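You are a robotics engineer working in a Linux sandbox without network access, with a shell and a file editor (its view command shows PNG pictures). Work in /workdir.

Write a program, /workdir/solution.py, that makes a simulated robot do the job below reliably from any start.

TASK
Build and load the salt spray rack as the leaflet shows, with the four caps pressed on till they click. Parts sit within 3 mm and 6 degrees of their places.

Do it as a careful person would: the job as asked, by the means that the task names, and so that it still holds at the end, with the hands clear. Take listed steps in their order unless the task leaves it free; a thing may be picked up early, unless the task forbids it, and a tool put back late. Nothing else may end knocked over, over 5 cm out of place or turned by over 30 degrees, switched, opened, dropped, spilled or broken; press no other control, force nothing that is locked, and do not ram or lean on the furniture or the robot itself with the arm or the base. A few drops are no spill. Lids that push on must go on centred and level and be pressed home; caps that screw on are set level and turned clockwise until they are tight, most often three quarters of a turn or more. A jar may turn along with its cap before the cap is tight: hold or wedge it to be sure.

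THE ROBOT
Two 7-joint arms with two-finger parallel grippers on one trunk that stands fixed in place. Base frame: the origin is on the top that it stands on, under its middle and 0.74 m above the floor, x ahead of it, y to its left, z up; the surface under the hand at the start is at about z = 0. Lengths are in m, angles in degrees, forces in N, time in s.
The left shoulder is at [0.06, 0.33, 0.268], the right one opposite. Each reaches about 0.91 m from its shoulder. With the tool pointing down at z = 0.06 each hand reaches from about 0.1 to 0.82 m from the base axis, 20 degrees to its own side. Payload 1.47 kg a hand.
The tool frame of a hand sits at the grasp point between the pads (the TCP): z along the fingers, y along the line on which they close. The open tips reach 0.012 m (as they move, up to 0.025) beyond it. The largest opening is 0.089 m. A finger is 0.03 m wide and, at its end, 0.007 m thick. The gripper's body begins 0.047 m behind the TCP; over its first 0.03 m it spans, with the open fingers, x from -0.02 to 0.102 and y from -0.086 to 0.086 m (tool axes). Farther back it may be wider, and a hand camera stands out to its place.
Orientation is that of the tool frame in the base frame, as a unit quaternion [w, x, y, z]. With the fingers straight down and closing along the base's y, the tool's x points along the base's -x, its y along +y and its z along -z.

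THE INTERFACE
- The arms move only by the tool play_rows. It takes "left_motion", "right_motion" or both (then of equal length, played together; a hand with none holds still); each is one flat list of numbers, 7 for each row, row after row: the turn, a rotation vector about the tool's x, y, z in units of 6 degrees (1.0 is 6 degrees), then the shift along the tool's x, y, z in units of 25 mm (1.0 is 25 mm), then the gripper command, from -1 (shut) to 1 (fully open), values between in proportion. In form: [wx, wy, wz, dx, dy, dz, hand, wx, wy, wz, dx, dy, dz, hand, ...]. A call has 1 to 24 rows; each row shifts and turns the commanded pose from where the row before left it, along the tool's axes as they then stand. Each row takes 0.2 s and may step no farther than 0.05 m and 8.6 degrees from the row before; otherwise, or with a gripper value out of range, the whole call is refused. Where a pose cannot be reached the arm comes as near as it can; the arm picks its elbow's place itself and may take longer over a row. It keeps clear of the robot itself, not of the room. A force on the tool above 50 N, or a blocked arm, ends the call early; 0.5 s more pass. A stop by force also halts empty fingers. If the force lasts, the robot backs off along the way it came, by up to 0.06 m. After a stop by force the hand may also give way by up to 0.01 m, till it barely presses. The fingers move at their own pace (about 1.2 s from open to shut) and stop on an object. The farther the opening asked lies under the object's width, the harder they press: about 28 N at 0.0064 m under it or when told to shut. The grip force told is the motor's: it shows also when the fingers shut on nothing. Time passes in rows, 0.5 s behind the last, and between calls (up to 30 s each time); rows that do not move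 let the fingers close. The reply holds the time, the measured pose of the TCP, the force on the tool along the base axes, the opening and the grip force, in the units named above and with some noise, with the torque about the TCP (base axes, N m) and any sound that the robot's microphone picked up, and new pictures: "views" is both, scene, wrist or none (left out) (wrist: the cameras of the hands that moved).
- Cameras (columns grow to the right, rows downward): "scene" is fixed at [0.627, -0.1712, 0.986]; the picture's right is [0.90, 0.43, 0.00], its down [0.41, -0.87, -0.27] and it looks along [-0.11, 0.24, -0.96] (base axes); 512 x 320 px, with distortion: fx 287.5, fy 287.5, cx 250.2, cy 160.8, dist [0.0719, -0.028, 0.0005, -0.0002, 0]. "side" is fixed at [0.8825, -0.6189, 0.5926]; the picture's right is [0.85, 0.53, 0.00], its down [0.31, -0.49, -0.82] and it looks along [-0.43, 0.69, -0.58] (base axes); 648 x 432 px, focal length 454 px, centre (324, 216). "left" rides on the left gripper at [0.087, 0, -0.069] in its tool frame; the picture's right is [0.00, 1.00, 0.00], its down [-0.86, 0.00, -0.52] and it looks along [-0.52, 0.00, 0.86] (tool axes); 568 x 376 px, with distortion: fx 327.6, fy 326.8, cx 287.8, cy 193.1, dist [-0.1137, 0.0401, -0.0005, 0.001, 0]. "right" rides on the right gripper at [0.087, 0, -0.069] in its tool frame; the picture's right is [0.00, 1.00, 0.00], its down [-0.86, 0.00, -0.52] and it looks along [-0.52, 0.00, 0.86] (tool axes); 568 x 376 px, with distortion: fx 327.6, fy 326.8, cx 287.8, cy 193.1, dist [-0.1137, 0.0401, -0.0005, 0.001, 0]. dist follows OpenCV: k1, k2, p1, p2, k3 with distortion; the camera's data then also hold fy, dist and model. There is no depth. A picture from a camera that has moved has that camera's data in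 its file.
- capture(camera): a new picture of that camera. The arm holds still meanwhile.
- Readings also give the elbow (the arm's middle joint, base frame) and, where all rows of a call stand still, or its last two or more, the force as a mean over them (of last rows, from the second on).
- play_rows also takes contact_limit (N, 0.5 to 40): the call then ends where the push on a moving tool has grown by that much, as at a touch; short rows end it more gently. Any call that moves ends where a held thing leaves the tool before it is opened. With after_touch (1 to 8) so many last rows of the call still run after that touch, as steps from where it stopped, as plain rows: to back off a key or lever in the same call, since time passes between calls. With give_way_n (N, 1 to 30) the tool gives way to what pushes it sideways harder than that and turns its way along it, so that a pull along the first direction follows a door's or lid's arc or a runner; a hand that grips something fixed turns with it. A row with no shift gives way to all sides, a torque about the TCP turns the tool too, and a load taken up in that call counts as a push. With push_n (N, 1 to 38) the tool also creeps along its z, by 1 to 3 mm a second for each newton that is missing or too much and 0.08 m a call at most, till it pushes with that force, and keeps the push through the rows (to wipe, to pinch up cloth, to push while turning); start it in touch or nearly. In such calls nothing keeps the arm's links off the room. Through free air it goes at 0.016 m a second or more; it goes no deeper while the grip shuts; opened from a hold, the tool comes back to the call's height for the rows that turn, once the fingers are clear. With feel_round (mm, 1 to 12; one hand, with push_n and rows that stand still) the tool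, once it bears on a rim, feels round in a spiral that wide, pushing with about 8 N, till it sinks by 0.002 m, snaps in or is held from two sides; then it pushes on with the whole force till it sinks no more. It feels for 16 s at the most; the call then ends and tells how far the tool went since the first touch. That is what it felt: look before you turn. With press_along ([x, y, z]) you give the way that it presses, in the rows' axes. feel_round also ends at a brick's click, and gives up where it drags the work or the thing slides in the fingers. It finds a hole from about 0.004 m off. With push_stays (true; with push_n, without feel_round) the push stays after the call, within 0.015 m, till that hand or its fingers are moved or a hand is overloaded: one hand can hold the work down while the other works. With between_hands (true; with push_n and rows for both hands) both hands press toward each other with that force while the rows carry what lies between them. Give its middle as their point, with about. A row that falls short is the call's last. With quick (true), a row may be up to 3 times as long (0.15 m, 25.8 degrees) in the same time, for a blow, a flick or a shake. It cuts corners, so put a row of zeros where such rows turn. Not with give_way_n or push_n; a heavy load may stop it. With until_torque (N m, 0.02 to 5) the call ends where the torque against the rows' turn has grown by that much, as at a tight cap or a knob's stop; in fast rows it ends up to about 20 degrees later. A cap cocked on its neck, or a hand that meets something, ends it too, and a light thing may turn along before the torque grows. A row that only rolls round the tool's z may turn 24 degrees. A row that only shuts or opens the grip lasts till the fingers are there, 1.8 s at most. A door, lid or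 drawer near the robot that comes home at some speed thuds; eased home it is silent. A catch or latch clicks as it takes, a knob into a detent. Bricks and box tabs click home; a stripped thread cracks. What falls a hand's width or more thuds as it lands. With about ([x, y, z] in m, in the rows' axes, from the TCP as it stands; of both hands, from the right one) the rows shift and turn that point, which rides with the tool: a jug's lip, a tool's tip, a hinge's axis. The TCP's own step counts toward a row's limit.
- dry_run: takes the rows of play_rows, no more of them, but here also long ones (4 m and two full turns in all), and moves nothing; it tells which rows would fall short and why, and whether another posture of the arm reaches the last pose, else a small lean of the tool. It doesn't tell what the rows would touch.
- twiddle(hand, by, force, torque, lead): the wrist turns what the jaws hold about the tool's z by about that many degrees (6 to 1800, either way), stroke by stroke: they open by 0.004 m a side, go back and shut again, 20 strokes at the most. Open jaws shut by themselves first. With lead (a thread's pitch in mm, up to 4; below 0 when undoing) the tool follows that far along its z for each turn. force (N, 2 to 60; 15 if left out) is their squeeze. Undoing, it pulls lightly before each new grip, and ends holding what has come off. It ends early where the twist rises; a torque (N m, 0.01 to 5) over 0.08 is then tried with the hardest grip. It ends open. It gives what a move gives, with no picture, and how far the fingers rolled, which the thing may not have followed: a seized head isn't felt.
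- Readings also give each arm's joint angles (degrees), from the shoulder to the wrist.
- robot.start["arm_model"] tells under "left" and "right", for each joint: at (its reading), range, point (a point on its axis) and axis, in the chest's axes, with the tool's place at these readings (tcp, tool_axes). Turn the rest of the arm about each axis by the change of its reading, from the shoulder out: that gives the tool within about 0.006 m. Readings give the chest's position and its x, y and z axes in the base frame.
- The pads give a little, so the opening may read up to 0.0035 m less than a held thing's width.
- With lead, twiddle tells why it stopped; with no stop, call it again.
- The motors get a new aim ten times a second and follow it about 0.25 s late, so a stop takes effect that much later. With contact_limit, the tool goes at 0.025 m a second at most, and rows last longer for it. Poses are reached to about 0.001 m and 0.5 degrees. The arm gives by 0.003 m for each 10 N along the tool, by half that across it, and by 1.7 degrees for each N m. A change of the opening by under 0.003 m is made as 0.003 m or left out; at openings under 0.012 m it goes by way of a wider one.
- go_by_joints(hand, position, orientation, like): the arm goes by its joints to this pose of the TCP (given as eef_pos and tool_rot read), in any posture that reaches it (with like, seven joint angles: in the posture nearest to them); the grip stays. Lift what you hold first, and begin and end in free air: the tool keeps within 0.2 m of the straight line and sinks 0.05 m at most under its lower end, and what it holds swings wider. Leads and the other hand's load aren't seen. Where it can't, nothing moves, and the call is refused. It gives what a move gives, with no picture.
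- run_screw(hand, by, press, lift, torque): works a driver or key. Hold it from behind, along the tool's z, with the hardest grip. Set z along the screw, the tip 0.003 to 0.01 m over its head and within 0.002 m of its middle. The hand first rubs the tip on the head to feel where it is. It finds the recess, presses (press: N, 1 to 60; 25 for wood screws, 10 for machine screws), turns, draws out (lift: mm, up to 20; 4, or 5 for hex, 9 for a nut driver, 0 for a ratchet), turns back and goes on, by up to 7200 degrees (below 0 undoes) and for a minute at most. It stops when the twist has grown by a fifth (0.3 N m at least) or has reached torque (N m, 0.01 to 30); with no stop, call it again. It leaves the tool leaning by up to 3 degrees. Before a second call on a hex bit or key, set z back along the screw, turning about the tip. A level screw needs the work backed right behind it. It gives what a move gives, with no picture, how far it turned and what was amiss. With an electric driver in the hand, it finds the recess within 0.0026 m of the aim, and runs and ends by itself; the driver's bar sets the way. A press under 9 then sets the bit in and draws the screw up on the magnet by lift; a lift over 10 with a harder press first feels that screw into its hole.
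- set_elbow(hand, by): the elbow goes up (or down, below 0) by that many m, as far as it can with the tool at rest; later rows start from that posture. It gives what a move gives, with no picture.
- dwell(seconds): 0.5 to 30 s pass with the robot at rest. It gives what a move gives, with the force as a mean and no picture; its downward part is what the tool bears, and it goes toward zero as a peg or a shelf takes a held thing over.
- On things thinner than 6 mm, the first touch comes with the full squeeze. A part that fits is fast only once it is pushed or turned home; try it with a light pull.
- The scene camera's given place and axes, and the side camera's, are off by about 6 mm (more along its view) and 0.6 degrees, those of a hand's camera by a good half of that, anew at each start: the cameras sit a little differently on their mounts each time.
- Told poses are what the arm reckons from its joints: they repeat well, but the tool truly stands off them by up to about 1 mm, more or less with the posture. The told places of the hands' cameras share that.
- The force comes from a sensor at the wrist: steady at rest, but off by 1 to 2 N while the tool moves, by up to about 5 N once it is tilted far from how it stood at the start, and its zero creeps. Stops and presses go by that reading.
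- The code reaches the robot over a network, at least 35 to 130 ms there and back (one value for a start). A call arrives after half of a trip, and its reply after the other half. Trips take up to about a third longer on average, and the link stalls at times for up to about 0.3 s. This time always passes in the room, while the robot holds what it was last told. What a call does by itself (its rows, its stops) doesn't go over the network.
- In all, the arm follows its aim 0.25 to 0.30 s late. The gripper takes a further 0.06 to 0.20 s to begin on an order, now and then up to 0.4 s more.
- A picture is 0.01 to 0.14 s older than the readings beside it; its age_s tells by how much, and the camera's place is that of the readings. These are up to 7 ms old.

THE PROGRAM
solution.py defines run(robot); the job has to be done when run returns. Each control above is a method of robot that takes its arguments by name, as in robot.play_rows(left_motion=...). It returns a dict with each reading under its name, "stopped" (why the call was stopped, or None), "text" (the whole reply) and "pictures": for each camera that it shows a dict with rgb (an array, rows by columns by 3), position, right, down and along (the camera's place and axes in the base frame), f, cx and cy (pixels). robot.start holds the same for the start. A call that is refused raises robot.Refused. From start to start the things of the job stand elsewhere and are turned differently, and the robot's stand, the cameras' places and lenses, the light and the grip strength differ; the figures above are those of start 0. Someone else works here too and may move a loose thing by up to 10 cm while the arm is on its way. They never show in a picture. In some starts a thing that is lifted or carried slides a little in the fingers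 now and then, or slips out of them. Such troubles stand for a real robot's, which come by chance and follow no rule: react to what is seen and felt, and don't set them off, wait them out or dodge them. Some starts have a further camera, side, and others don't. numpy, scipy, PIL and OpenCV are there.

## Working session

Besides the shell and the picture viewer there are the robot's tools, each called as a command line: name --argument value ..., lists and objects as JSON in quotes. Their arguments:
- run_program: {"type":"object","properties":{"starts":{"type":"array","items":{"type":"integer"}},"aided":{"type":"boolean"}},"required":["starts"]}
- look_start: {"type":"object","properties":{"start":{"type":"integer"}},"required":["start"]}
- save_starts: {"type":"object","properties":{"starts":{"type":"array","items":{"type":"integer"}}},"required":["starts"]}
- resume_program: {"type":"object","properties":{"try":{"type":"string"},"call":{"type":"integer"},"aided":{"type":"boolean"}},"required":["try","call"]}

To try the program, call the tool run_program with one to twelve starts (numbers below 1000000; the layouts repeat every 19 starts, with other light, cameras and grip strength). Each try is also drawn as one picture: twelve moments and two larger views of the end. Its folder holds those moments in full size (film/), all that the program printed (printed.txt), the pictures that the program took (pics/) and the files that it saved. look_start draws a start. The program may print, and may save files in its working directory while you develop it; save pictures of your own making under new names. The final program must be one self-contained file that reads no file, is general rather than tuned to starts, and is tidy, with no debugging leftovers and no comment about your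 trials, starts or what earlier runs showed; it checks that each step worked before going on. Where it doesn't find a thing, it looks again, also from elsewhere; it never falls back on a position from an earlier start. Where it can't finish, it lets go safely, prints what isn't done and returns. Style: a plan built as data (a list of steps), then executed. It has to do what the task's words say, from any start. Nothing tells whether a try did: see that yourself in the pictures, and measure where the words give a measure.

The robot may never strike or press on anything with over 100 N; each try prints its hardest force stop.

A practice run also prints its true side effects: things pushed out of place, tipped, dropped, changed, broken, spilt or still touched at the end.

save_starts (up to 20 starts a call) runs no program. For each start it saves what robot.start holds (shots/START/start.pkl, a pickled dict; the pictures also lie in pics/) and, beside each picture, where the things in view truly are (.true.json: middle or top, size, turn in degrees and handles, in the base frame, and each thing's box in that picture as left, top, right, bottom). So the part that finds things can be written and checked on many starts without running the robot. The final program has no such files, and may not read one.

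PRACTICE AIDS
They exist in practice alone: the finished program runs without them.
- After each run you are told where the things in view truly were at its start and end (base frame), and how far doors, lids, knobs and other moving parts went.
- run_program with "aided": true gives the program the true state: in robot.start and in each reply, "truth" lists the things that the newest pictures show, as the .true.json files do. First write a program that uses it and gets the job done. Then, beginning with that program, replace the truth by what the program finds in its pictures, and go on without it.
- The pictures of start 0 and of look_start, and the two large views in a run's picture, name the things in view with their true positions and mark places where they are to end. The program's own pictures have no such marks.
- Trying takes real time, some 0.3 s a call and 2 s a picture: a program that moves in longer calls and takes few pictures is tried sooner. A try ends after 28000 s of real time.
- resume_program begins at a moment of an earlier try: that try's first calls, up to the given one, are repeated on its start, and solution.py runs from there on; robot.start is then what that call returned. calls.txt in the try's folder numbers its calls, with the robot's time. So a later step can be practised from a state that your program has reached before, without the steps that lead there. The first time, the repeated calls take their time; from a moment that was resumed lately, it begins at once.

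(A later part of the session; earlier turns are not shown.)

```bash
cd /workdir && cat src/a_geometry.py src/b_parts.py src/c_vision.py
```

```text
"""Builds and loads the salt spray rack with two arms and their hand cameras.

PLAN lists the leaflet's steps. For each of them the part is found, taken,
stood upright if need be, put in and checked. Lengths are in m, angles in
degrees, and a pose is a 4 x 4 matrix in the robot's base frame.
"""
from collections import Counter
from contextlib import suppress
from dataclasses import dataclass, field, replace
from functools import lru_cache
from itertools import combinations, compress, groupby, islice, product

import cv2
import numpy as np
from numpy.linalg import inv, norm
from scipy.spatial import cKDTree
from scipy.spatial.distance import cdist
from scipy.spatial.transform import Rotation

# ------------------------------------------------------------------ geometry

X, Y, Z = np.eye(3)


def pose(position=(0, 0, 0), rotation=np.eye(3)):
    result = np.eye(4)
    result[:3, :3], result[:3, 3] = rotation, position
    return result


def shift(x=0.0, y=0.0, z=0.0):
    return pose((x, y, z))


def turn(axis, degrees):
    return pose(rotation=Rotation.from_rotvec(np.radians(degrees) * axis).as_matrix())


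def apply(transform, points):
    return points @ transform[:3, :3].T + transform[:3, 3]


def unit(vector):
    return vector / np.maximum(norm(vector, axis=-1, keepdims=True), 1e-12)


def angle(a, b):
    return np.degrees(np.arccos(np.clip(unit(a) @ unit(b), -1, 1)))


def rotation_vector(transform):
    return Rotation.from_matrix(transform[:3, :3]).as_rotvec()


def nudged(transform, step):
    """The pose moved by a shift and a rotation vector, both in its own axes."""
    return transform @ pose(step[:3], Rotation.from_rotvec(step[3:]).as_matrix())


def difference(a, b):
    """The step that nudges pose a into pose b."""
    relative = inv(a) @ b
    return np.r_[relative[:3, 3], rotation_vector(relative)]


def swing(a, b):
    """The least rotation that brings direction a onto direction b."""
    return turn(unit(np.cross(a, b)), angle(a, b))


def levelled(transform, height):
    """The pose set upright at a height, with its heading kept."""
    return pose((*transform[:2, 3], height), (swing(transform[:3, 2], Z) @ transform)[:3, :3])


def ramp(value, low, high):
    return np.clip((value - low) / (high - low), 0, 1)


class Prism:
    """A convex solid between two heights, with a polygon for its section."""

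    def __init__(self, corners, bottom, top):
        self.corners, self.bottom, self.top = np.array(corners, float), bottom, top
        self.vertices = np.array([(*c, z) for z in {bottom, top} for c in self.corners])
        along = unit(np.roll(self.corners, -1, 0) - self.corners)
        self.normals = np.c_[along[:, 1], -along[:, 0]]
        self.offsets = (self.normals * self.corners).sum(1)

    def distance(self, points):
        """How far points lie outside it; below zero inside."""
        across = (points[:, :2] @ self.normals.T - self.offsets).max(1)
        upright = np.maximum(self.bottom - points[:, 2], points[:, 2] - self.top)
        outside = np.hypot(np.maximum(across, 0), np.maximum(upright, 0))
        return outside + np.minimum(np.maximum(across, upright), 0)

    def probes(self, grow):
        """A few points on each face of the solid, once it is grown or shrunk by that much."""
        middle = np.r_[self.corners.mean(0), (self.bottom + self.top) / 2]
        half = np.maximum(np.ptp(self.vertices, axis=0) / 2 + grow, 0)
        if len(self.corners) == 4:
            faces = [np.roll((side, a, b), axis) for axis in range(3)
                     for side, a, b in product((-1, 1), (-0.6, 0, 0.6), (-0.5, 0.5))]
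        else:
            ring = rod(2, 0, 0, sides=8).corners
            faces = [(*c, z) for c in ring for z in (-0.6, 0, 0.6)] + [(*c / 2, z) for c in ring[::2] for z in (-1, 1)]
        return middle + half * faces


def block(x0, x1, y0, y1, bottom, top):
    return Prism([(x0, y0), (x1, y0), (x1, y1), (x0, y1)], bottom, top)


def slab(width, length, bottom, top):
    return block(-width / 2, width / 2, -length / 2, length / 2, bottom, top)


def rod(diameter, bottom, top, sides=24, at=(0, 0)):
    round_about = np.arange(sides) * 2 * np.pi / sides
    return Prism(diameter / 2 * np.c_[np.cos(round_about), np.sin(round_about)] + at, bottom, top)


def distance(solids, points):
    return np.min([solid.distance(points) for solid in solids], axis=0)


def vertices_of(solids):
    return np.vstack([solid.vertices for solid in solids])


def skin(solids, spacing=0.004):
    """Points strewn evenly over the solids' surface."""
    vertices = vertices_of(solids)
    low, size = vertices.min(0) - 0.001, np.ptp(vertices, axis=0) + 0.002
    points = low + size * (np.arange(40000)[:, None] * (0.819173, 0.671044, 0.549700) % 1)
    on_surface = abs(distance(solids, points)) < 0.001
    area = on_surface.mean() * size.prod() / 0.002
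    return points[on_surface][:int(np.clip(area / spacing ** 2, 200, 2500))]


def lattice(area, step, height):
    """Points in rows and columns between two corners."""
    return np.stack(np.meshgrid(*(np.arange(a, b, step) for a, b in zip(*area)), [height]), -1)[:, :, 0]


def around(point, reach):
    return point[:2] - reach, point[:2] + reach


# ---------------------------------------------------------------------- hand

HAND = [block(-0.022, 0.024, -0.053, 0.053, -0.085, -0.047), block(-0.040, 0.040, -0.053, 0.053, -0.160, -0.085),
        block(-0.058, 0, -0.018, 0.018, -0.122, -0.082), block(0, 0.113, -0.017, 0.017, -0.125, -0.066),
        rod(0.100, -0.300, -0.160, sides=8)]
WIDEST = 0.0888


def finger_reach(opening):
    """How far the finger tips stand beyond the TCP."""
    return np.interp(opening, (0.022, 0.033, 0.045, 0.060, WIDEST), (0.0247, 0.0242, 0.0235, 0.0222, 0.012))


@lru_cache(64)
def fingers(opening):
    """Both fingers with their knuckles, as solids in the tool frame."""
    tip, inner = finger_reach(opening), opening / 2
    spans = [(0.015, inner + 0.008, tip - 0.006, tip), (0.015, inner + 0.016, tip - 0.055, tip - 0.006),
             (0.019, 0.054 + 0.8 * inner, -0.075, tip - 0.055)]
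    return [block(-half, half, *sorted((side * inner, side * outer)), low, high)
            for half, outer, low, high in spans for side in (-1, 1)]


@lru_cache(64)
def finger_ends(opening):
    """Points along the edges of the fingers' ends."""
    return np.vstack([np.linspace(a, b, 16) for solid in fingers(opening)[:4]
                      for a, b in combinations(solid.vertices, 2) if a[2] == b[2] == solid.top])


@dataclass(eq=False)
class Grasp:
    """A hold on a part: "top" can build it in, "foot" leaves the top to the other hand, "spare" only shifts it."""
    role: str
    pose: np.ndarray        # of the tool, in the part's frame
    width: float
    lean: float
    cost: float             # how much less sure it is than a straight, deep and centred hold


def grasps(role, touch, approach, closing, width, period, depths, aside=(0, 0, 0)):
    """The holds around a point, for each turn of the part, lean of the hand and place of that point on the pads."""
    holds, spins = [], [turn(Z, spin) for spin in range(0, 360, period)]
    flips = (0,) if approach[2] else (0, 180)
    for flip, lean, depth, off in product(flips, range(-36, 37, 12), depths, (0, -0.008, 0.008)):
        axes = pose(rotation=np.c_[np.cross(closing, approach), closing, approach]) @ turn(Z, flip)
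        on_pad = aside @ axes[:3, :3] + (off, 0, depth - finger_reach(width))
        if abs(on_pad[0]) < 0.012:
            tool = pose(touch) @ axes @ turn(Y, lean) @ pose(on_pad)
            over_the_top = role == "foot" and tool[2, 2] < -0.1
            cost = abs(lean) / 25 + 0.7 * (depth < depths[0]) + 0.5 * bool(off) + 2 * over_the_top
            use = "spare" if off or abs(lean) > 24 else role
            holds += [Grasp(use, spin @ tool, width, lean, cost) for spin in spins]
    return holds


# --------------------------------------------------------------------- parts

MAT_TOP = 0.010
BASE_MIDDLE = MAT_TOP + 0.012
POST_HOLES = [(x, y) for x in (-0.045, 0.045) for y in (-0.095, 0.095)]
ON_ITS_SIDE = turn(Y, 90)
UPSIDE_DOWN = turn(X, 180)

# Mixes of red, green and blue that are higher inside an outline than outside.
ANY, LIGHT, DARK, STEELY = (0, 0, 0), (0.4, 0.3, 0.3), (-0.4, -0.3, -0.3), (0, 0, 1)
BLUE, NOT_BLUE, ORANGE, YELLOW, GREEN = (-1, 0, 1), (1, 0, -1), (1, -1, 0), (0, 1, -1), (-1, 1, 0)


class Rest:
    """A way to lie or stand: the pose over the support, the range of its turns and what shows of it."""

    def __init__(self, where, period, colour, solids, grid=0.003, looks=None):
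        self.pose, self.period, self.colour, self.grid, self.looks = where, period, colour, grid, looks
        self.inside = apply(where, np.vstack([solid.probes(-0.8 * grid) for solid in solids]))
        beside = np.vstack([solid.probes(1.3 * grid) for solid in solids])
        self.outside = apply(where, beside[distance(solids, beside) > grid / 2])


def tumbles(solids, colour, tilts, pitches=(0,), grid=0.004):
    """The slants at which a fallen thing may lean on others, as rests about its middle."""
    return [Rest(turn(Y, tilt) @ turn(X, pitch), 360, colour, solids, grid) for tilt, pitch in product(tilts, pitches)]


@dataclass(eq=False)
class Kind:
    """A sort of thing, in a frame at its middle whose z is up once it is built in."""
    name: str
    tint: tuple
    solids: list
    rests: list = field(default_factory=list)
    marks: list = field(default_factory=list)      # flat shapes on its top, each with its tint
    grasps: list = field(default_factory=list)
    period: int = 180                              # a turn about z after which it fits again
    depth: float = 0.0                             # how far it sinks from the first touch to its seat
    socket: object = None                          # the kind of what takes it, in the same frame
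    tumbles: list = field(default_factory=list)
    least: float = 0.42                            # the lowest score that it gets from close by
    tries: list = None                             # offsets at which to try it in its socket, instead of feeling round

    def __post_init__(self):
        self.skin = skin(self.solids)
        self.vertices = vertices_of(self.solids)


@dataclass(eq=False)
class Thing:
    kind: Kind
    pose: np.ndarray
    score: float = 0.0
    looks: Kind = None      # what shows of it, if that is more than its own shape
    fallen: bool = False

    @property
    def position(self):
        return self.pose[:3, 3]

    @property
    def axis(self):
        return self.pose[:3, 2]

    @property
    def foot(self):
        return apply(self.pose, self.kind.vertices)[:, 2].min()

    @property
    def top(self):
        return apply(self.pose, self.kind.vertices)[:, 2].max()

    def distance(self, points):
        return distance(self.kind.solids, apply(inv(self.pose), points))

    def overlaps(self, other):
        return other.distance(apply(self.pose, self.kind.skin[:200] * 0.8)).min() < -0.001


def base_kind():
    plate, slot = slab(0.130, 0.240, -0.012, 0.012), slab(0.016, 0.062, 0.012, 0.026)
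    marks = [(rod(0.0125, 0.012, 0.012, at=at), DARK) for at in POST_HOLES]
    return Kind("base", ANY, [plate, slot], [Rest(shift(z=0.012), 180, "grey", [plate], 0.008)], marks)


def leaflet_kind():
    rest = Rest(shift(z=0.132) @ turn(Y, -29.5), 40, "paper", [slab(0.004, 0.420, -0.150, 0)], 0.012)
    return Kind("leaflet", LIGHT, [slab(0.004, 0.420, -0.150, 0.150)], [rest])


def coupon_kind():
    """Its faces mirror what is around, so a standing one is known by its bright top edge and by its holder."""
    solids, edge = [slab(0.003, 0.050, -0.035, 0.035)], slab(0.003, 0.050, 0.035, 0.035)
    rim, slit = slab(0.016, 0.062, -0.021, -0.021), slab(0.0045, 0.052, -0.021, -0.021)
    slot = Kind("slot", LIGHT, [slab(0.016, 0.062, -0.035, -0.021)], marks=[(slit, DARK)])
    in_holder = Kind("coupon in its holder", ANY, [slab(0.003, 0.050, -0.021, 0.035), rim], marks=[(edge, STEELY)])
    rests = [Rest(shift(z=0.035), 180, "streak", [edge], 0.002, in_holder),
             *(Rest(shift(z=0.0015) @ ON_ITS_SIDE, 180, colour, solids, 0.004) for colour in ("grey", "glossy"))]
    holds = [*grasps("top", 0.020 * Z, -Z, X, 0.003, 180, [0.010]),
             *grasps("foot", -0.012 * Z, X, Y, 0.050, 180, [0.009, 0.003]),
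             *grasps("spare", 0.012 * Z, X, Y, 0.050, 180, [0.009, 0.003]),
             *grasps("spare", 0 * Z, X, Z, 0.070, 180, [0.003])]
    return Kind("coupon", ANY, solids, rests, [(edge, STEELY)], holds, period=180, depth=0.014, socket=slot,
                tumbles=tumbles(solids, "grey", (45, 70), (0, 90)),
                tries=[(0, 0.0012 * count) for count in sorted(range(-4, 5), key=abs)])


def post_kind():
    solids = [rod(0.012, -0.048, -0.034), rod(0.022, -0.034, 0.026), rod(0.012, 0.026, 0.048)]
    rests = [Rest(shift(z=0.048), 0, "white", solids), Rest(shift(z=0.011) @ ON_ITS_SIDE, 360, "white", solids)]
    holds = [*grasps("top", 0.015 * Z, -Z, Y, 0.022, 15, [0.010]),
             *grasps("foot", -0.018 * Z, X, Y, 0.022, 15, [0.006, 0.002]),
             *grasps("spare", 0.012 * Z, X, Y, 0.022, 15, [0.006, 0.002]),
             *grasps("spare", 0.043 * Z, X, Y, 0.012, 15, [0.005]),
             *grasps("spare", -0.051 * Z, X, Y, 0.012, 15, [0.005], aside=-0.004 * Z)]
    hole = Kind("hole", DARK, [rod(0.0125, -0.034, -0.034)])
    return Kind("post", ANY, solids, rests, [(rod(0.012, 0.048, 0.048), LIGHT)], holds, period=15, depth=0.014,
                socket=hole, tumbles=tumbles(solids, "white", range(10, 180, 20)))


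def rail_kind():
    solids = [slab(0.034, 0.230, -0.005, 0.005)]
    holes = [(rod(size, 0.005, 0.005, at=(0, side * y)), NOT_BLUE)
             for size, y in ((0.013, 0.095), (0.0175, 0.045)) for side in (-1, 1)]
    rests = [Rest(where, 180, "blue", solids, 0.005)
             for where in (shift(z=0.013), shift(z=0.005), shift(z=0.017) @ ON_ITS_SIDE)]
    holds = [*grasps("top", 0 * Z, -Z, X, 0.034, 180, [0.004, 0.001]),
             *grasps("foot", 0.04 * Y, X, Z, 0.010, 180, [0.008]),
             *(grasp for y in (0.035, 0.07, 0.1) for grasp in grasps("spare", y * Y, -Z, X, 0.034, 180, [0.003]))]
    ends, sizes = [(0, -0.095), (0, 0.095)], [(0.022, -0.065, -0.005), (0.012, -0.005, 0.017)]
    posts = Kind("posts", ANY, [rod(*size, at=at) for at in ends for size in sizes],
                 marks=[(rod(0.012, 0.017, 0.017, at=at), LIGHT) for at in ends])
    return Kind("rail", BLUE, solids, rests, holes, holds, period=180, depth=0.022, socket=posts,
                tumbles=tumbles(solids, "blue", (0, 45, 135), (0, 12, 24), 0.006))


def cap_kind():
    solids = [rod(0.021, -0.0085, 0.0035), rod(0.022, 0.0035, 0.0085)]
    rests = [Rest(shift(z=0.0085), 0, "orange", solids), Rest(shift(z=0.011) @ ON_ITS_SIDE, 180, "orange", solids)]
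    holds = [*grasps("top", 0.0055 * Z, -Z, Y, 0.022, 15, [0.0065, 0.003]),
< truncated lines 347-479 >
...   self.paint(plate[plate[:, 2] > base.position[2]], plate[:, 2].max() + 0.006, filled=False)
        self.cover = np.maximum(self.cover, self.bare)

    def lookup(self, image, pixels):
        column = np.clip(pixels[..., 0] + 0.5, 0, image.shape[1] - 1).astype(int)
        row = np.clip(pixels[..., 1] + 0.5, 0, image.shape[0] - 1).astype(int)
        return image[row, column]

    def sees(self, points):
        return self.lookup(self.cover, self.project(points)) < points[..., 2]

    def likeness(self, colour):
        """For each pixel, from 0 to 1, how well it has that colour."""
        if colour not in self.maps:
            self.maps = {colour: colour_map(self.rgb, colour)}
        return self.maps[colour]


def colour_map(rgb, colour):
    red, green, blue = cv2.split(rgb)
    level = np.maximum(np.maximum(red, green), blue) + 10
    redness, yellowness = (red - green) / level, (green - blue) / level
    neutral = ramp(redness, -0.07, -0.03) * ramp(redness, 0.15, 0.10) * ramp(yellowness, -0.14, -0.08)

    def ivory():
        return neutral * ramp(level, 90, 120) * (0.4 + 0.6 * ramp(yellowness + level / 5000, 0.04, 0.06))

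    def grey():
        return ramp(abs(redness + yellowness), 0.16, 0.11) * ramp(yellowness - redness, 0.13, 0.08)

    def glossy():
        plain = grey() * (level > 70) * (level < 215)
        usual = (cv2.blur(level * plain, (151, 151)) + 1) / (cv2.blur(plain, (151, 151)) + 0.01)
        return grey() * ramp(level / usual, 1.1, 1.25)

    def paper():
        return cv2.morphologyEx(cv2.medianBlur(ramp(ivory(), 0.5, 0.8), 5), cv2.MORPH_CLOSE, np.ones((41, 41)))

    return {
        "blue": lambda: ramp(redness + yellowness, -0.14, -0.26),
        "orange": lambda: ramp(redness, 0.24, 0.32),
        "yellow": lambda: ramp(yellowness - 0.6 * np.maximum(redness, 0), 0.13, 0.20),
        "green": lambda: ramp(redness, -0.03, -0.06) * ramp(yellowness, 0.02, 0.05) * ramp(yellowness, 0.2, 0.16),
        "white": lambda: np.maximum(ivory(), ramp(rgb.min(2), 215, 235)),
        "black": lambda: np.maximum(neutral * ramp(level, 130, 90), ramp(level, 60, 45)),
        "streak": lambda: ramp(cv2.morphologyEx(blue, cv2.MORPH_TOPHAT, np.ones((11, 11))), 8, 26),
        "grey": grey, "glossy": glossy, "paper": paper}[colour]()


def agreement(colour, views, points, unseen=0.3):
    """How well, from 0 to 1, the views agree that a point has that colour."""
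    points = np.float32(points)
    voters = np.full(points.shape[:-1], 0.6, np.float32)
    votes = voters * unseen
    for view in views:
        pixels = view.project(points)
        say = view.lookup(view.cover, pixels) < points[..., 2]
        if colour != "white":
            say = say * view.lookup(view.say, pixels)
        votes += say * view.lookup(view.likeness(colour), pixels)
        voters += say
    return votes / voters


def guesses(rest, views, spots):
    """Poses, each with a rough score, in which a thing may rest this way on one of the spots."""
    middle = rest.inside.mean(0)
    size = norm((rest.inside - middle)[:, :2], axis=1).max()
    ring = rod(2 * size + 0.015, *[rest.inside[:, 2].max()] * 2, sides=8).vertices
    here = agreement(rest.colour, views, spots + middle)
    spots, here = spots[here > 0.42], here[here > 0.42]
    contrast = here - agreement(rest.colour, views, spots[:, None] + ring).mean(1)
    spots = spots[np.argsort(-contrast)[:min((contrast > 0.15).sum(), 1500)]]
    for yaw in np.arange(-rest.period / 2, rest.period / 2 + 0.1, np.clip(np.degrees(1.5 * rest.grid / size), 4, 15)):
        turned = turn(Z, yaw)
        likely = spots[agreement(rest.colour, views, spots[:, None] + apply(turned, rest.inside[::7])).mean(1) > 0.42]
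        inside, outside = (agreement(rest.colour, views, likely[:, None] + apply(turned, probes)).mean(1)
                           for probes in (rest.inside, rest.outside))
        for score, spot in zip(inside - outside, likely):
            if score > 0.12:
                yield score, pose(spot) @ turned @ rest.pose


def search(kind, all_rests, views, ground, count):
    """The likeliest sites of such things, each with the best guesses for the ways to rest there."""
    for _, rests in groupby(all_rests, lambda rest: rest.colour):
        ranked = sorted(((score, where, rest) for rest in rests
                         for score, where in guesses(rest, views, ground(rest.grid))), key=lambda guess: -guess[0])
        for _ in range(count):
            if not ranked:
                break
            best, first, rest = ranked[0]
            skins = np.vstack([apply(guess[1], kind.skin[:12]) for guess in ranked])
            same = Thing(kind, first).distance(skins).reshape(-1, 12).mean(1) < 2.5 * rest.grid
            ways = {}
            for score, where, rest in compress(ranked, same):
                if score > 0.7 * best and len(ways) < 8:
                    way = rest, round(where[2, 3], 3), round(angle(where[:3, 2], first[:3, 2]) / 60)
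                    ways.setdefault(way, (rest, where))
            yield list(ways.values())
            ranked = list(compress(ranked, ~same))


def outline(thing, view, marks=True):
    """Points in sight on a thing's outline and around its marks, with their outward normals and tints."""
    kind, focal = thing.looks or thing.kind, view.lens["f"]
    facing = (view.pose[:3, 3] - thing.position) @ thing.axis > 0
    shapes = [(solid, kind.tint) for solid in kind.solids] + (kind.marks if marks and facing else [])
    hulls, loops, result = [], [], []
    for solid, _ in shapes:
        vertices = apply(thing.pose, solid.vertices)
        flat = view.flatten(vertices)[0] * focal
        order = cv2.convexHull(np.float32(flat), returnPoints=False).ravel()
        after = np.roll(order, -1)
        lengths = norm(flat[after] - flat[order], axis=1)
        normals = unit(flat[after] - flat[order])[:, ::-1] * (1, -1)
        ends = np.cumsum(lengths)
        count = int(np.clip(ends[-1] / 2.5, 12, 100))
        stations = (np.arange(count) + 0.5) * ends[-1] / count
        side = np.searchsorted(ends, stations)
        share = ((ends[side] - stations) / lengths[side])[:, None]
        hulls.append((normals, (normals * flat[order]).sum(1)))
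        loops.append((vertices[order[side]] * share + vertices[after[side]] * (1 - share), normals[side]))
    for index, (points, normals) in enumerate(loops):
        keep = view.sees(points)
        if index < len(kind.solids):
            flat = view.flatten(points)[0] * focal
            for sides, offsets in hulls[:index] + hulls[index + 1:]:
                keep &= (flat @ sides.T - offsets).max(1) > 1
        result.append((points[keep], normals[keep], np.tile(shapes[index][1], (keep.sum(), 1))))
    return [np.vstack(column) for column in zip(*result)]


def find_edges(thing, view, reach):
    """For the outline's points: how many pixels outward the picture has the edge, and how clear that is."""
    points, normals, tints = outline(thing, view)
    if not len(points):
        return points, normals, np.zeros(0), np.zeros(0)
    steps = np.arange(-reach - 1, reach + 1.01, 0.5)
    across = view.flatten(points)[0][:, None] + normals[:, None] * steps[:, None] / view.lens["f"]
    profile = cv2.remap(view.rgb, np.float32(view.pixels(across)), None, cv2.INTER_CUBIC)
    slope = profile[:, :-2] - profile[:, 2:]
    strength = np.where(tints.any(1)[:, None], (slope * tints[:, None]).sum(2), norm(slope, axis=2) / np.sqrt(3))
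    steps, rows = steps[2:-2], np.arange(len(points))
    before, here, after = strength[:, :-2], strength[:, 1:-1], strength[:, 2:]
    peaks = here * (here >= before) * (here > after) * np.exp(-(steps / reach) ** 2)
    best = peaks.argmax(1)
    before, here, after = before[rows, best], here[rows, best], after[rows, best]
    offsets = steps[best] + 0.25 * (after - before) / np.maximum(2 * here - before - after, 1e-6)
    clarity = ramp(here, 2, 8) * (peaks[rows, best] > 0)
    return points, normals, np.where(clarity > 0, offsets, 0), clarity


def sensitivity(frame, points, gradient):
    """How the offsets change as the points are carried along by a nudge of a frame."""
    return np.c_[gradient @ frame[:3, :3], np.cross(points - frame[:3, 3], gradient) @ frame[:3, :3]]


def stiffness(thing, slack, frame=np.eye(4)):
    """The weight of a thing's former pose, from its slack in mm and degrees along a frame's axes."""
    into = np.kron(np.eye(2), frame[:3, :3].T @ thing.pose[:3, :3])
    return into.T @ np.diag((np.array(slack) * np.repeat((0.001, np.pi / 180), 3)) ** -2.0) @ into


def fit(things, views, slacks, reaches=(5, 4, 3, 2, 2, 2), frame=np.eye(4), camera=None):
    """Draws the things' outlines onto the edges in the views; with a camera, also finds how that sits."""
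    former = [(thing.pose, stiffness(thing, slack, frame)) for thing, slack in zip(things, np.reshape(slacks, (-1, 6)))]
    size = 6 * len(things) + 6
    for reach in reaches:
        matrix, pull = np.zeros((size, size)), np.zeros(size)
        matrix[-6:, -6:] = np.diag(np.repeat((0.004, 0.008), 3) ** -2.0)
        if camera:
            pull[-6:] = -matrix[-6:, -6:] @ camera.error
        for index, (thing, (start, weight)) in enumerate(zip(things, former)):
            own = slice(6 * index, 6 * index + 6)
            matrix[own, own] += weight
            pull[own] -= weight @ difference(start, thing.pose)
            matched = total = 0
            for view in views:
                points, normals, offsets, clarity = find_edges(thing, view, reach)
                flat, depth = view.flatten(points)
                gradient = np.c_[normals, -(normals * flat).sum(1)] @ view.pose[:3, :3].T
                gradient *= view.lens["f"] / depth[:, None]
                rows = np.zeros((len(points), size))
                rows[:, own] = sensitivity(thing.pose, points, gradient)
                if view.camera is camera:
                    rows[:, -6:] = -sensitivity(view.pose, points, gradient)
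                trust = 0.5 * clarity / (1 + (offsets / (0.4 * reach)) ** 2)
                matrix += rows.T @ (rows * trust[:, None])
                pull += rows.T @ (trust * offsets)
                matched += (clarity * (abs(offsets) < 1.2)).sum()
                total += len(points)
            thing.score = matched / max(total, 20)
        step = np.linalg.solve(matrix, pull).reshape(-1, 6)
        for thing, own in zip(things, step):
            thing.pose = nudged(thing.pose, own)
        if camera:
            camera.error += step[-1]
            for view in views:
                view.place()


def spill(thing, colour, views):
    """How much of what lies just outside a thing's outline has that colour too."""
    samples = [0]
    for view in views:
        points, normals, _ = outline(thing, view, marks=False)
        beyond = view.pixels(view.flatten(points)[0] + 4 * normals / view.lens["f"])
        samples += list(view.lookup(view.likeness(colour), beyond))
    return np.mean(samples)


RESTING = (5, 5, 1, 0.5, 0.5, 15)
LOOSE = (5, 5, 5, 10, 10, 15)


def settle(kind, rest, where, views, slack):
    """A guess drawn onto the pictures, scored by its edges and by its colour."""
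    thing = Thing(kind, where, looks=rest.looks)
    views = [view for view in views if view.sees(apply(where, kind.skin[:50])).any()]
    fit([thing], views, slack, np.linspace(2000 * rest.grid, 2, 7))
    inside = agreement(rest.colour, views, apply(thing.pose @ inv(rest.pose), rest.inside)).mean()
    thing.score *= ramp(inside - spill(thing, rest.colour, views), 0.1, 0.5) * (1 if len(views) > 1 else 0.5)
    return thing


def detect(kind, rests, views, ground, count, slack=RESTING):
    """All that looks like this kind of thing in these rests on some ground."""
    for ways in search(kind, rests, views, ground, count):
        fits = [(settle(kind, rest, where, views, slack), rest) for rest, where in ways]
        thing, rest = max(fits, key=lambda pair: pair[0].score)
        leaning = settle(kind, rest, thing.pose, views, LOOSE)
        yield leaning if leaning.score > thing.score + 0.1 else thing


def slid(thing, views):
    """The best fit of a thing within a few mm along its length, where a single fit may catch on a wrong end."""
    lengthwise = np.eye(3)[np.ptp(thing.kind.vertices, axis=0).argmax() if abs(thing.axis[2]) < 0.5 else 1]
    tries = [replace(thing, pose=thing.pose @ pose(by * lengthwise)) for by in (0, -0.003, 0.003, -0.006, 0.006)]
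    for seen in tries:
        fit([seen], views, RESTING, (4, 3, 2, 2))
    best = max(tries, key=lambda seen: seen.score)
    return replace(best, score=thing.score) if best.score > tries[0].score + 0.02 else thing


def laid_flat(coupon):
    """A coupon that seems to lie nearly level does lie level: its shaded edges only make it look tilted."""
    face = coupon.pose[:3, 0] * np.copysign(1, coupon.pose[2, 0])
    level = pose(coupon.position, (swing(face, Z) @ coupon.pose)[:3, :3])
    return replace(coupon, pose=level) if angle(face, Z) < 6 else coupon


def mouth_cue(cap, view):
    """Above zero if a view shows a cap's dark mouth at its -z end or a closed face at the other, else below."""
    sight = unit(view.pose[:3, 3] - cap.position) @ cap.axis
    end = 0.0085 * np.sign(sight)
    middle, rim = (apply(cap.pose, rod(size, end, end, sides=12).vertices) for size in (0.005, 0.017))
    dark, bright = (np.median(view.lookup(view.rgb[..., 0], view.project(ring))) for ring in (middle, rim))
    weight = ramp(abs(sight), 0.35, 0.9) * view.sees(middle).all()
    return weight * np.sign(sight) * np.clip(dark / bright - 0.85, -0.15, 0.15)


def groove_cue(cap, view):
    """Above zero if a view shows the groove around a cap toward its +z end, below zero if toward the other."""
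    ring = rod(0.021, 0, 0).vertices
    ring = ring[unit(ring) @ unit(apply(inv(cap.pose), view.pose[:3, 3])) > 0.45]
    ring = ring[view.sees(apply(cap.pose, ring))]
    if len(ring) < 3:
        return 0
    side = apply(cap.pose, ring + np.linspace(-0.006, 0.006, 25)[:, None, None] * Z)
    profile = cv2.remap(view.rgb[..., 0], np.float32(view.project(side)), None, cv2.INTER_CUBIC).mean(1)
    dips = 1 - profile[4:-4] / np.minimum(profile[:-8], profile[8:])
    return max(dips[-6:].max(), 0) - max(dips[:6].max(), 0)


def righted(cap, views):
    """A cap's best fit, with its closed end at +z: by its outline alone, it may stand or lie in several ways."""
    def verdict(seen):
        return np.mean([mouth_cue(seen, view) + groove_cue(seen, view) for view in views])

    ways = [np.eye(4)] + [turn(Z, yaw) @ ON_ITS_SIDE for yaw in range(0, 180, 30)]
    tries = [Thing(CAP, cap.pose)] + [Thing(CAP, pose(cap.position) @ way) for way in ways]
    for seen in tries:
        fit([seen], views, (2, 2, 2, 3, 3, 15))
    best = max(tries, key=lambda seen: seen.score + 2 * abs(verdict(seen)) + 0.05 * (seen is tries[0]))
    return replace(best, pose=best.pose @ turn(X, 180 * (verdict(best) < 0)))
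```

```bash
cd /workdir && cat src/d_arm.py src/e_bench.py
```

```text
# ---------------------------------------------------------------------- arms

UPPER_ARM, FOREARM, WRIST_OFFSET, TOOL_LENGTH = 0.2977, 0.3512, 0.076, 0.247
POINTING_DOWN = turn(X, 180)
SLANT = 25      # between the fingers and the line of sight to what is looked at


class Trouble(Exception):
    """Something went wrong that another look and another try may mend."""


class Dropped(Trouble):
    """The held part has left the fingers."""


class Lost(Trouble):
    """A loose part is no longer where it was seen."""

    def __init__(self, thing):
        super().__init__(f"the {thing.kind.name} is not where it was")
        self.thing = thing


class DeadEnd(Trouble):
    """Something that few more tries are worth spending on."""


def in_rows(start, goal):
    """The way from one pose to another, in steps that a row can take."""
    step = difference(start, goal)
    count = int(max(norm(step[:3]) / 0.045, np.degrees(norm(step[3:])) / 8)) + 1
    return [nudged(start, step * index / count) for index in range(1, count)] + [goal]


class Arm:
    """One arm with its hand and camera. The robot's rows are steps on from the pose in `at`."""

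    def __init__(self, robot, name, readings):
        self.robot, self.name, self.readings = robot, name, readings
        self.shoulder = np.add(readings["chest position"], readings["arm_model"][name]["point"][0])
        self.side = np.sign(self.shoulder[1])
        self.at, self.asked = self.measured, WIDEST
        self.first_angles = self.read("joint angles").tolist()
        self.camera = Camera()
        self.mount = inv(self.at) @ camera_pose(readings["pictures"][name])
        self.home = pose((0.42, 0.50 * self.side, 0.36)) @ turn(Z, 20 * self.side) @ POINTING_DOWN
        self.held = self.grasp = self.rested = None      # the held thing has its pose in the tool frame
        self.heard = Counter()

    def read(self, what):
        return np.array(self.readings[f"{self.name}_{what}"])

    @property
    def measured(self):
        return pose(self.read("eef_pos"), Rotation.from_quat(np.roll(self.read("tool_rot"), -1)).as_matrix())

    @property
    def opening(self):
        return float(self.read("opening"))

    @property
    def clicks(self):
        return self.heard["snap"] + self.heard["click"]

    @property
    def load(self):
        """The held thing, where it is now."""
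        return Thing(self.held.kind, self.measured @ self.held.pose)

    def outward(self, position, pointing=-Z):
        """The level direction from the shoulder to the wrist."""
        return unit((position - TOOL_LENGTH * pointing - self.shoulder) * (1, 1, 0))

    def untwisted(self, position, pointing):
        """The tool pose for which the last joint stands at about the middle of its range."""
        x, y, _ = self.outward(position, pointing)
        return pose(position) @ swing(-Z, pointing) @ turn(Z, np.degrees(np.arctan2(y, x))) @ POINTING_DOWN

    def twist(self, tool):
        return np.degrees(difference(self.untwisted(tool[:3, 3], tool[:3, 2]), tool)[5])

    def joints(self, tool):
        """Shoulder, elbow and wrist with the elbow up, and how far short of its full stretch the arm is."""
        pointing, outward = tool[:3, 2], self.outward(tool[:3, 3], tool[:3, 2])
        flange = tool[:3, 3] - TOOL_LENGTH * pointing
        along = unit(flange - self.shoulder) - 0.3 * Z
        wrist = flange - WRIST_OFFSET * unit(along - pointing * (along @ pointing))
        span = norm(wrist - self.shoulder)
        bend = np.arccos(np.clip((UPPER_ARM ** 2 + span ** 2 - FOREARM ** 2) / (2 * UPPER_ARM * span), -1, 1))
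        rise = np.arcsin((wrist - self.shoulder)[2] / span) + bend
        elbow = self.shoulder + UPPER_ARM * (np.cos(rise) * outward + np.sin(rise) * Z)
        return self.shoulder, elbow, wrist, UPPER_ARM + FOREARM - span

    def reaches(self, tool):
        _, _, wrist, spare = self.joints(tool)
        return 0.012 < spare < 0.535 and norm((wrist - self.shoulder)[:2]) > 0.08 and abs(self.twist(tool)) < 145

    def strain(self, tool):
        """How awkward a pose is, from 0 to about 1."""
        spare = self.joints(tool)[3]
        stretched, folded = ramp(spare, 0.06, 0.01), ramp(spare, 0.48, 0.535)
        crossed = ramp(-tool[1, 3] * self.side, 0.2, 0.35)
        return (stretched + folded + ramp(abs(self.twist(tool)), 60, 145)) / 2 + 2 * crossed

    def path(self, start, goal, stride=0.04):
        """Poses from one to another, with the last joint turning the way that stays within its range."""
        twists = self.twist(start), self.twist(goal)
        turning = angle(start[:3, 2], goal[:3, 2]) + abs(twists[1] - twists[0])
        turning += angle(*(self.outward(end[:3, 3], end[:3, 2]) for end in (start, goal)))
        count = int(max(norm(goal[:3, 3] - start[:3, 3]) / stride, turning / 7)) + 1
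        poses = []
        for share in np.arange(1, count) / count:
            blend = start + share * (goal - start)
            poses.append(self.untwisted(blend[:3, 3], unit(blend[:3, 2])) @ turn(Z, np.interp(share, (0, 1), twists)))
        return poses + [goal]

    def viewpoint(self, target, heading, away, lean=0, slant=SLANT):
        """The tool pose that has the camera look at a spot, toward a heading and from that far away."""
        tool = turn(np.cross(self.outward(target), Z), lean) @ turn(Z, heading + 180) @ POINTING_DOWN
        return pose(target - apply(tool, self.mount[:3, 3] + away * apply(turn(Y, -slant), Z))) @ tool

    def rows(self, poses):
        steps = [difference(a, b) for a, b in zip([self.at] + poses, poses)]
        grip = np.clip(2 * self.asked / WIDEST - 1, -1, 1)
        return {f"{self.name}_motion": [float(number) for step in steps
                                        for number in (*np.degrees(step[3:]) / 6, *step[:3] / 0.025, grip)]}

    def can_follow(self, poses):
        stride = len(poses) // 24 + 1
        return "fall short" not in self.robot.dry_run(**self.rows(poses[::-stride][::-1]))["text"]

    def play(self, poses, **options):
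        """Moves through the poses. Tells whether it got to the end without being stopped."""
        poses = [row for a, b in zip([self.at] + poses, poses) for row in in_rows(a, b)]
        for first in range(0, len(poses), 24):
            batch = poses[first:first + 24]
            reply = self.robot.play_rows(**self.rows(batch), views="none", **options)
            self.readings.update(reply)
            self.heard.update(sound for sound in ("snap", "click", "pop") if sound in str(reply.get("heard")))
            self.at = self.measured if reply["stopped"] else batch[-1]
            if self.held and ("left the tool" in str(reply["stopped"]) or self.opening < self.grasp.width * 0.4):
                raise Dropped(f"the {self.held.kind.name} left the fingers")
            if reply["stopped"]:
                return False
        return True

    def move(self, goal, stride=0.04, **options):
        return self.play(self.path(self.at, goal, stride), **options)

    def hone(self, goal):
        """Moves to a pose, then takes out what the readings still show it to be off by."""
        self.move(goal, 0.015)
        for _ in range(3):
            error = difference(self.measured, goal)
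            if norm(error[:2]) < 0.00035 and abs(error[2]) < 0.001 and norm(error[3:]) < 0.004:
                break
            self.at = self.measured
            self.move(goal)

    def open(self, opening=WIDEST):
        self.held = None
        if opening != self.asked:
            self.asked = opening
            self.play([self.at])

    def shut(self):
        self.asked = 0
        self.play([self.at])
        self.play([self.at])

    def feel_round(self):
        self.play([self.at] * 2, push_n=9, feel_round=4)
        self.at = self.measured

    def raise_elbow(self):
        if self.read("elbow")[2] < self.joints(self.at)[1][2] - 0.04:
            self.readings.update(self.robot.set_elbow(hand=self.name, by=0.25))

    def turn_shoulder_back(self):
        """With the hand staying in place, turns the bulky shoulder toward where it stood clear of things at first."""
        like = self.first_angles[:3] + self.read("joint angles").tolist()[3:]
        self.readings.update(self.robot.go_by_joints(hand=self.name, position=self.read("eef_pos").tolist(),
                                                     orientation=self.read("tool_rot").tolist(), like=like))

    def look(self):
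        return View(self.robot.capture(camera=self.name)["pictures"][self.name], self.camera, self.mount, self.opening)


# --------------------------------------------------------------------- bench

BENCH = (0.12, -0.60), (0.82, 0.56)
HAND_SKIN = skin(HAND + fingers(0.022))
FINGER_SKIN = skin(fingers(0.022)[:4], 0.002)


class Bench:
    """What is known to be where: the base, the leaflet, the board under the kit and the parts."""

    def __init__(self):
        self.base = self.leaflet = self.mat = None
        self.loose, self.built = [], {}
        self.clutter = self.at_first = np.zeros((0, 3))

    @property
    def things(self):
        return [thing for thing in (self.base, self.leaflet) if thing] + self.loose + list(self.built.values())

    def others(self, *things):
        return [other for other in self.things if other not in things]

    def seat(self, step):
        return self.base.pose @ shift(z=0.012) @ pose(step.place)

    def chart_mat(self, views):
        """Finds the green board, and takes whatever unknown stands on it for clutter to keep off."""
        for view in views:
            view.allow_for(self.things)
        spots = lattice(BENCH, 0.003, MAT_TOP)
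        green = agreement("green", views, spots, 0.5)
        sure = cv2.morphologyEx(np.uint8(green > 0.7), cv2.MORPH_OPEN, np.ones((5, 5))) > 0
        if not sure.any():
            raise Trouble("the kit board is not in sight")
        middle, size, yaw = cv2.minAreaRect(np.float32(spots[sure][:, :2]))
        self.mat = Thing(MAT, shift(*middle) @ turn(Z, yaw + 90 * (size[0] > size[1])))
        fit([self.mat], [view for view in views if view.pose[2, 3] > 0.35], (3, 3, 0.1, 0.1, 0.1, 1))
        spots = spots.reshape(-1, 3)
        taken = cv2.morphologyEx(np.uint8(green < 0.3), cv2.MORPH_OPEN, np.ones((2, 2))).ravel() > 0
        for thing in self.loose:
            if thing.position[2] > 0.035:       # a tall part hides the holder that it stands in
                taken |= thing.distance(spots + 0.015 * Z) < 0.006
        taken = spots[taken & (self.off_mat(spots) < -0.008)]
        self.clutter = np.vstack([taken + height * Z for height in (0.005, 0.015, 0.025)])
        self.at_first = self.cloud()

    def off_mat(self, points):
        """How far outside the board's edge points lie, as seen from above."""
        return (abs(apply(inv(self.mat.pose), points)[:, :2]) - MAT.vertices[:, :2].max(0)).max(1)

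    def ground(self, area, *without):
        """For a spacing, gives the spots within an area on which a thing may rest."""
        def spots_at(spacing):
            spots = lattice(np.clip(area, *BENCH), spacing, 0).reshape(-1, 3)
            edge = self.off_mat(spots)
            levels = [spots[edge > -0.01], spots[edge < 0.01] + MAT_TOP * Z]
            for thing in self.others(*without):
                if thing.kind in (BASE, RAIL):
                    top = spots + (thing.position[2] + thing.kind.solids[0].top) * Z
                    levels.append(top[thing.distance(top) < 0.005])
            return np.vstack(levels)
        return spots_at

    def carry_rack(self, motion):
        """Books that the base has slid over the board, with all that is on it."""
        motion = levelled(motion @ self.base.pose, BASE_MIDDLE) @ inv(self.base.pose)
        for thing in (self.base, *self.built.values()):
            thing.pose = motion @ thing.pose

    def cloud(self, *without):
        """Points on everything that is in the way, but for these things."""
        clutter = self.clutter
        for thing in without:
            clutter = clutter[thing.distance(clutter) > 0.004]
        return np.vstack([clutter, -Z] + [apply(thing.pose, thing.kind.skin) for thing in self.others(*without)])

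    def room(self, arm, tool, opening, cloud, held=None):
        """How much room the hand, what it holds and the arm have at a pose."""
        local, solids = apply(inv(tool), cloud), HAND + fingers(opening)
        local = np.vstack([local[norm(local + 0.11 * Z, axis=1) < 0.23], Z])
        gaps = [distance(solids, local).min(), apply(tool, vertices_of(HAND))[:, 2].min() - MAT_TOP]
        if held:
            gaps.append(held.distance(local).min())
        if self.leaflet:
            shoulder, elbow, wrist, _ = arm.joints(tool)
            links = np.vstack([np.linspace(shoulder, elbow, 10)[3:], np.linspace(elbow, wrist, 12)])
            gaps.append(self.leaflet.distance(links).min() - 0.055)
            gaps.append(self.leaflet.distance(apply(tool, vertices_of(solids))).min() - 0.004)
        return min(gaps)

    def tips_over_floor(self, tool, opening):
        """How far the ends of the fingers stay above the top or the board, whichever is under them."""
        tips = apply(tool, finger_ends(opening))
        return (tips[:, 2] - MAT_TOP * (self.off_mat(tips) < 0.0015)).min()

    def free_spots(self, arms):
        """Places on the board that are and were bare, those first that have room and that both arms reach well."""
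        spots, cloud = lattice(BENCH, 0.02, MAT_TOP).reshape(-1, 3), np.vstack([self.cloud(), self.at_first])
        spots = spots[self.off_mat(spots) < -0.02]
        room = (cdist(spots[:, :2], cloud[:, :2]) - 0.3 * np.minimum(cloud[:, 2], 0.12)).min(1)
        spots, room = spots[room > 0.015], room[room > 0.015]
        reach = np.max([norm(spots - arm.shoulder, axis=1) for arm in arms], axis=0)
        cramped, at_the_edge = ramp(room, 0.045, 0.015), ramp(self.off_mat(spots), -0.055, -0.02)
        return spots[np.argsort(reach + 0.25 * cramped + 0.12 * at_the_edge)]

    def next_step(self, kind):
        return next(step for step in PLAN if step.kind is kind and step not in self.built)

    def by_the_rack(self, thing):
        """Whether a part has fallen where it gets harder to take as the rack grows."""
        return thing.fallen and self.base.distance(thing.position[None] * (1, 1, 0) + BASE_MIDDLE * Z)[0] < 0.03

    def in_the_way(self, step):
        """The loose parts that lie where the part of a step has to go."""
        seated = apply(self.seat(step), step.kind.skin[:200])
        way = np.vstack([seated + lift * Z for lift in (0, step.kind.depth, 0.08)])
        return [thing for thing in self.loose if thing.distance(way).min() < 0.01]

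    def missing(self, kind):
        return sum(step.kind is kind for step in PLAN) - sum(thing.kind is kind for thing in self.things)

    def likenesses(self, kind, views, area, count, *without, fallen=False):
        """What may be loose parts of a kind within an area, the best first. Fallen ones may also lean anywhere."""
        def space(spacing):
            level = lattice(np.clip(area, *BENCH), spacing, 0).reshape(-1, 3)
            return np.vstack([level + height * Z for height in np.arange(0.012, 0.12, 0.005)])

        solid, distinct = self.others(self.leaflet, *without), []
        for view in views:
            view.allow_for(self.others(*without))
        found = list(detect(kind, kind.rests, views, self.ground(area, *without), count))
        if fallen and not any(thing.score > 0.75 for thing in found):
            found += detect(kind, kind.tumbles, views, space, count, LOOSE)
        for thing in sorted(found, key=lambda thing: -thing.score):
            if not any(map(thing.overlaps, solid + distinct)):
                distinct.append(thing)
        return distinct

    def adopt(self, kind, views):
        """Looks through the views for the parts of a kind that are not accounted for."""
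        found = self.likenesses(kind, views, BENCH, 2 * self.missing(kind) + 2)
        self.loose += [thing for thing in found[:self.missing(kind)] if thing.score > 0.3]

    def recognise(self, thing, views):
        """A loose part as the views show it at or near its place, or None."""
        area, count = around(thing.position, 0.035), 4 if thing.fallen else 2
        found = self.likenesses(thing.kind, views, area, count, thing, fallen=thing.fallen)
        unmoved = Thing(thing.kind, thing.pose, looks=thing.looks)
        if not found or found[0].score < 0.6:
            fit([unmoved], views, (3, 3, 3, 6, 6, 10), (7, 5, 4, 3, 2, 2))
            found += [unmoved] if unmoved.score > 0.6 else []
        best = max(found, key=lambda seen: seen.score, default=None)
        return slid(best, views) if best and best.score > thing.kind.least else None

    def track(self, thing, views, slack, reaches=(7, 5, 4, 3, 2, 2), frame=np.eye(4)):
        """A thing as the views show it near where it was, with how well they do."""
        for view in views:
            view.allow_for(self.others(thing))
        seen = Thing(thing.kind, thing.pose, looks=thing.looks)
        fit([seen], views, slack, reaches, frame)
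        return seen
```

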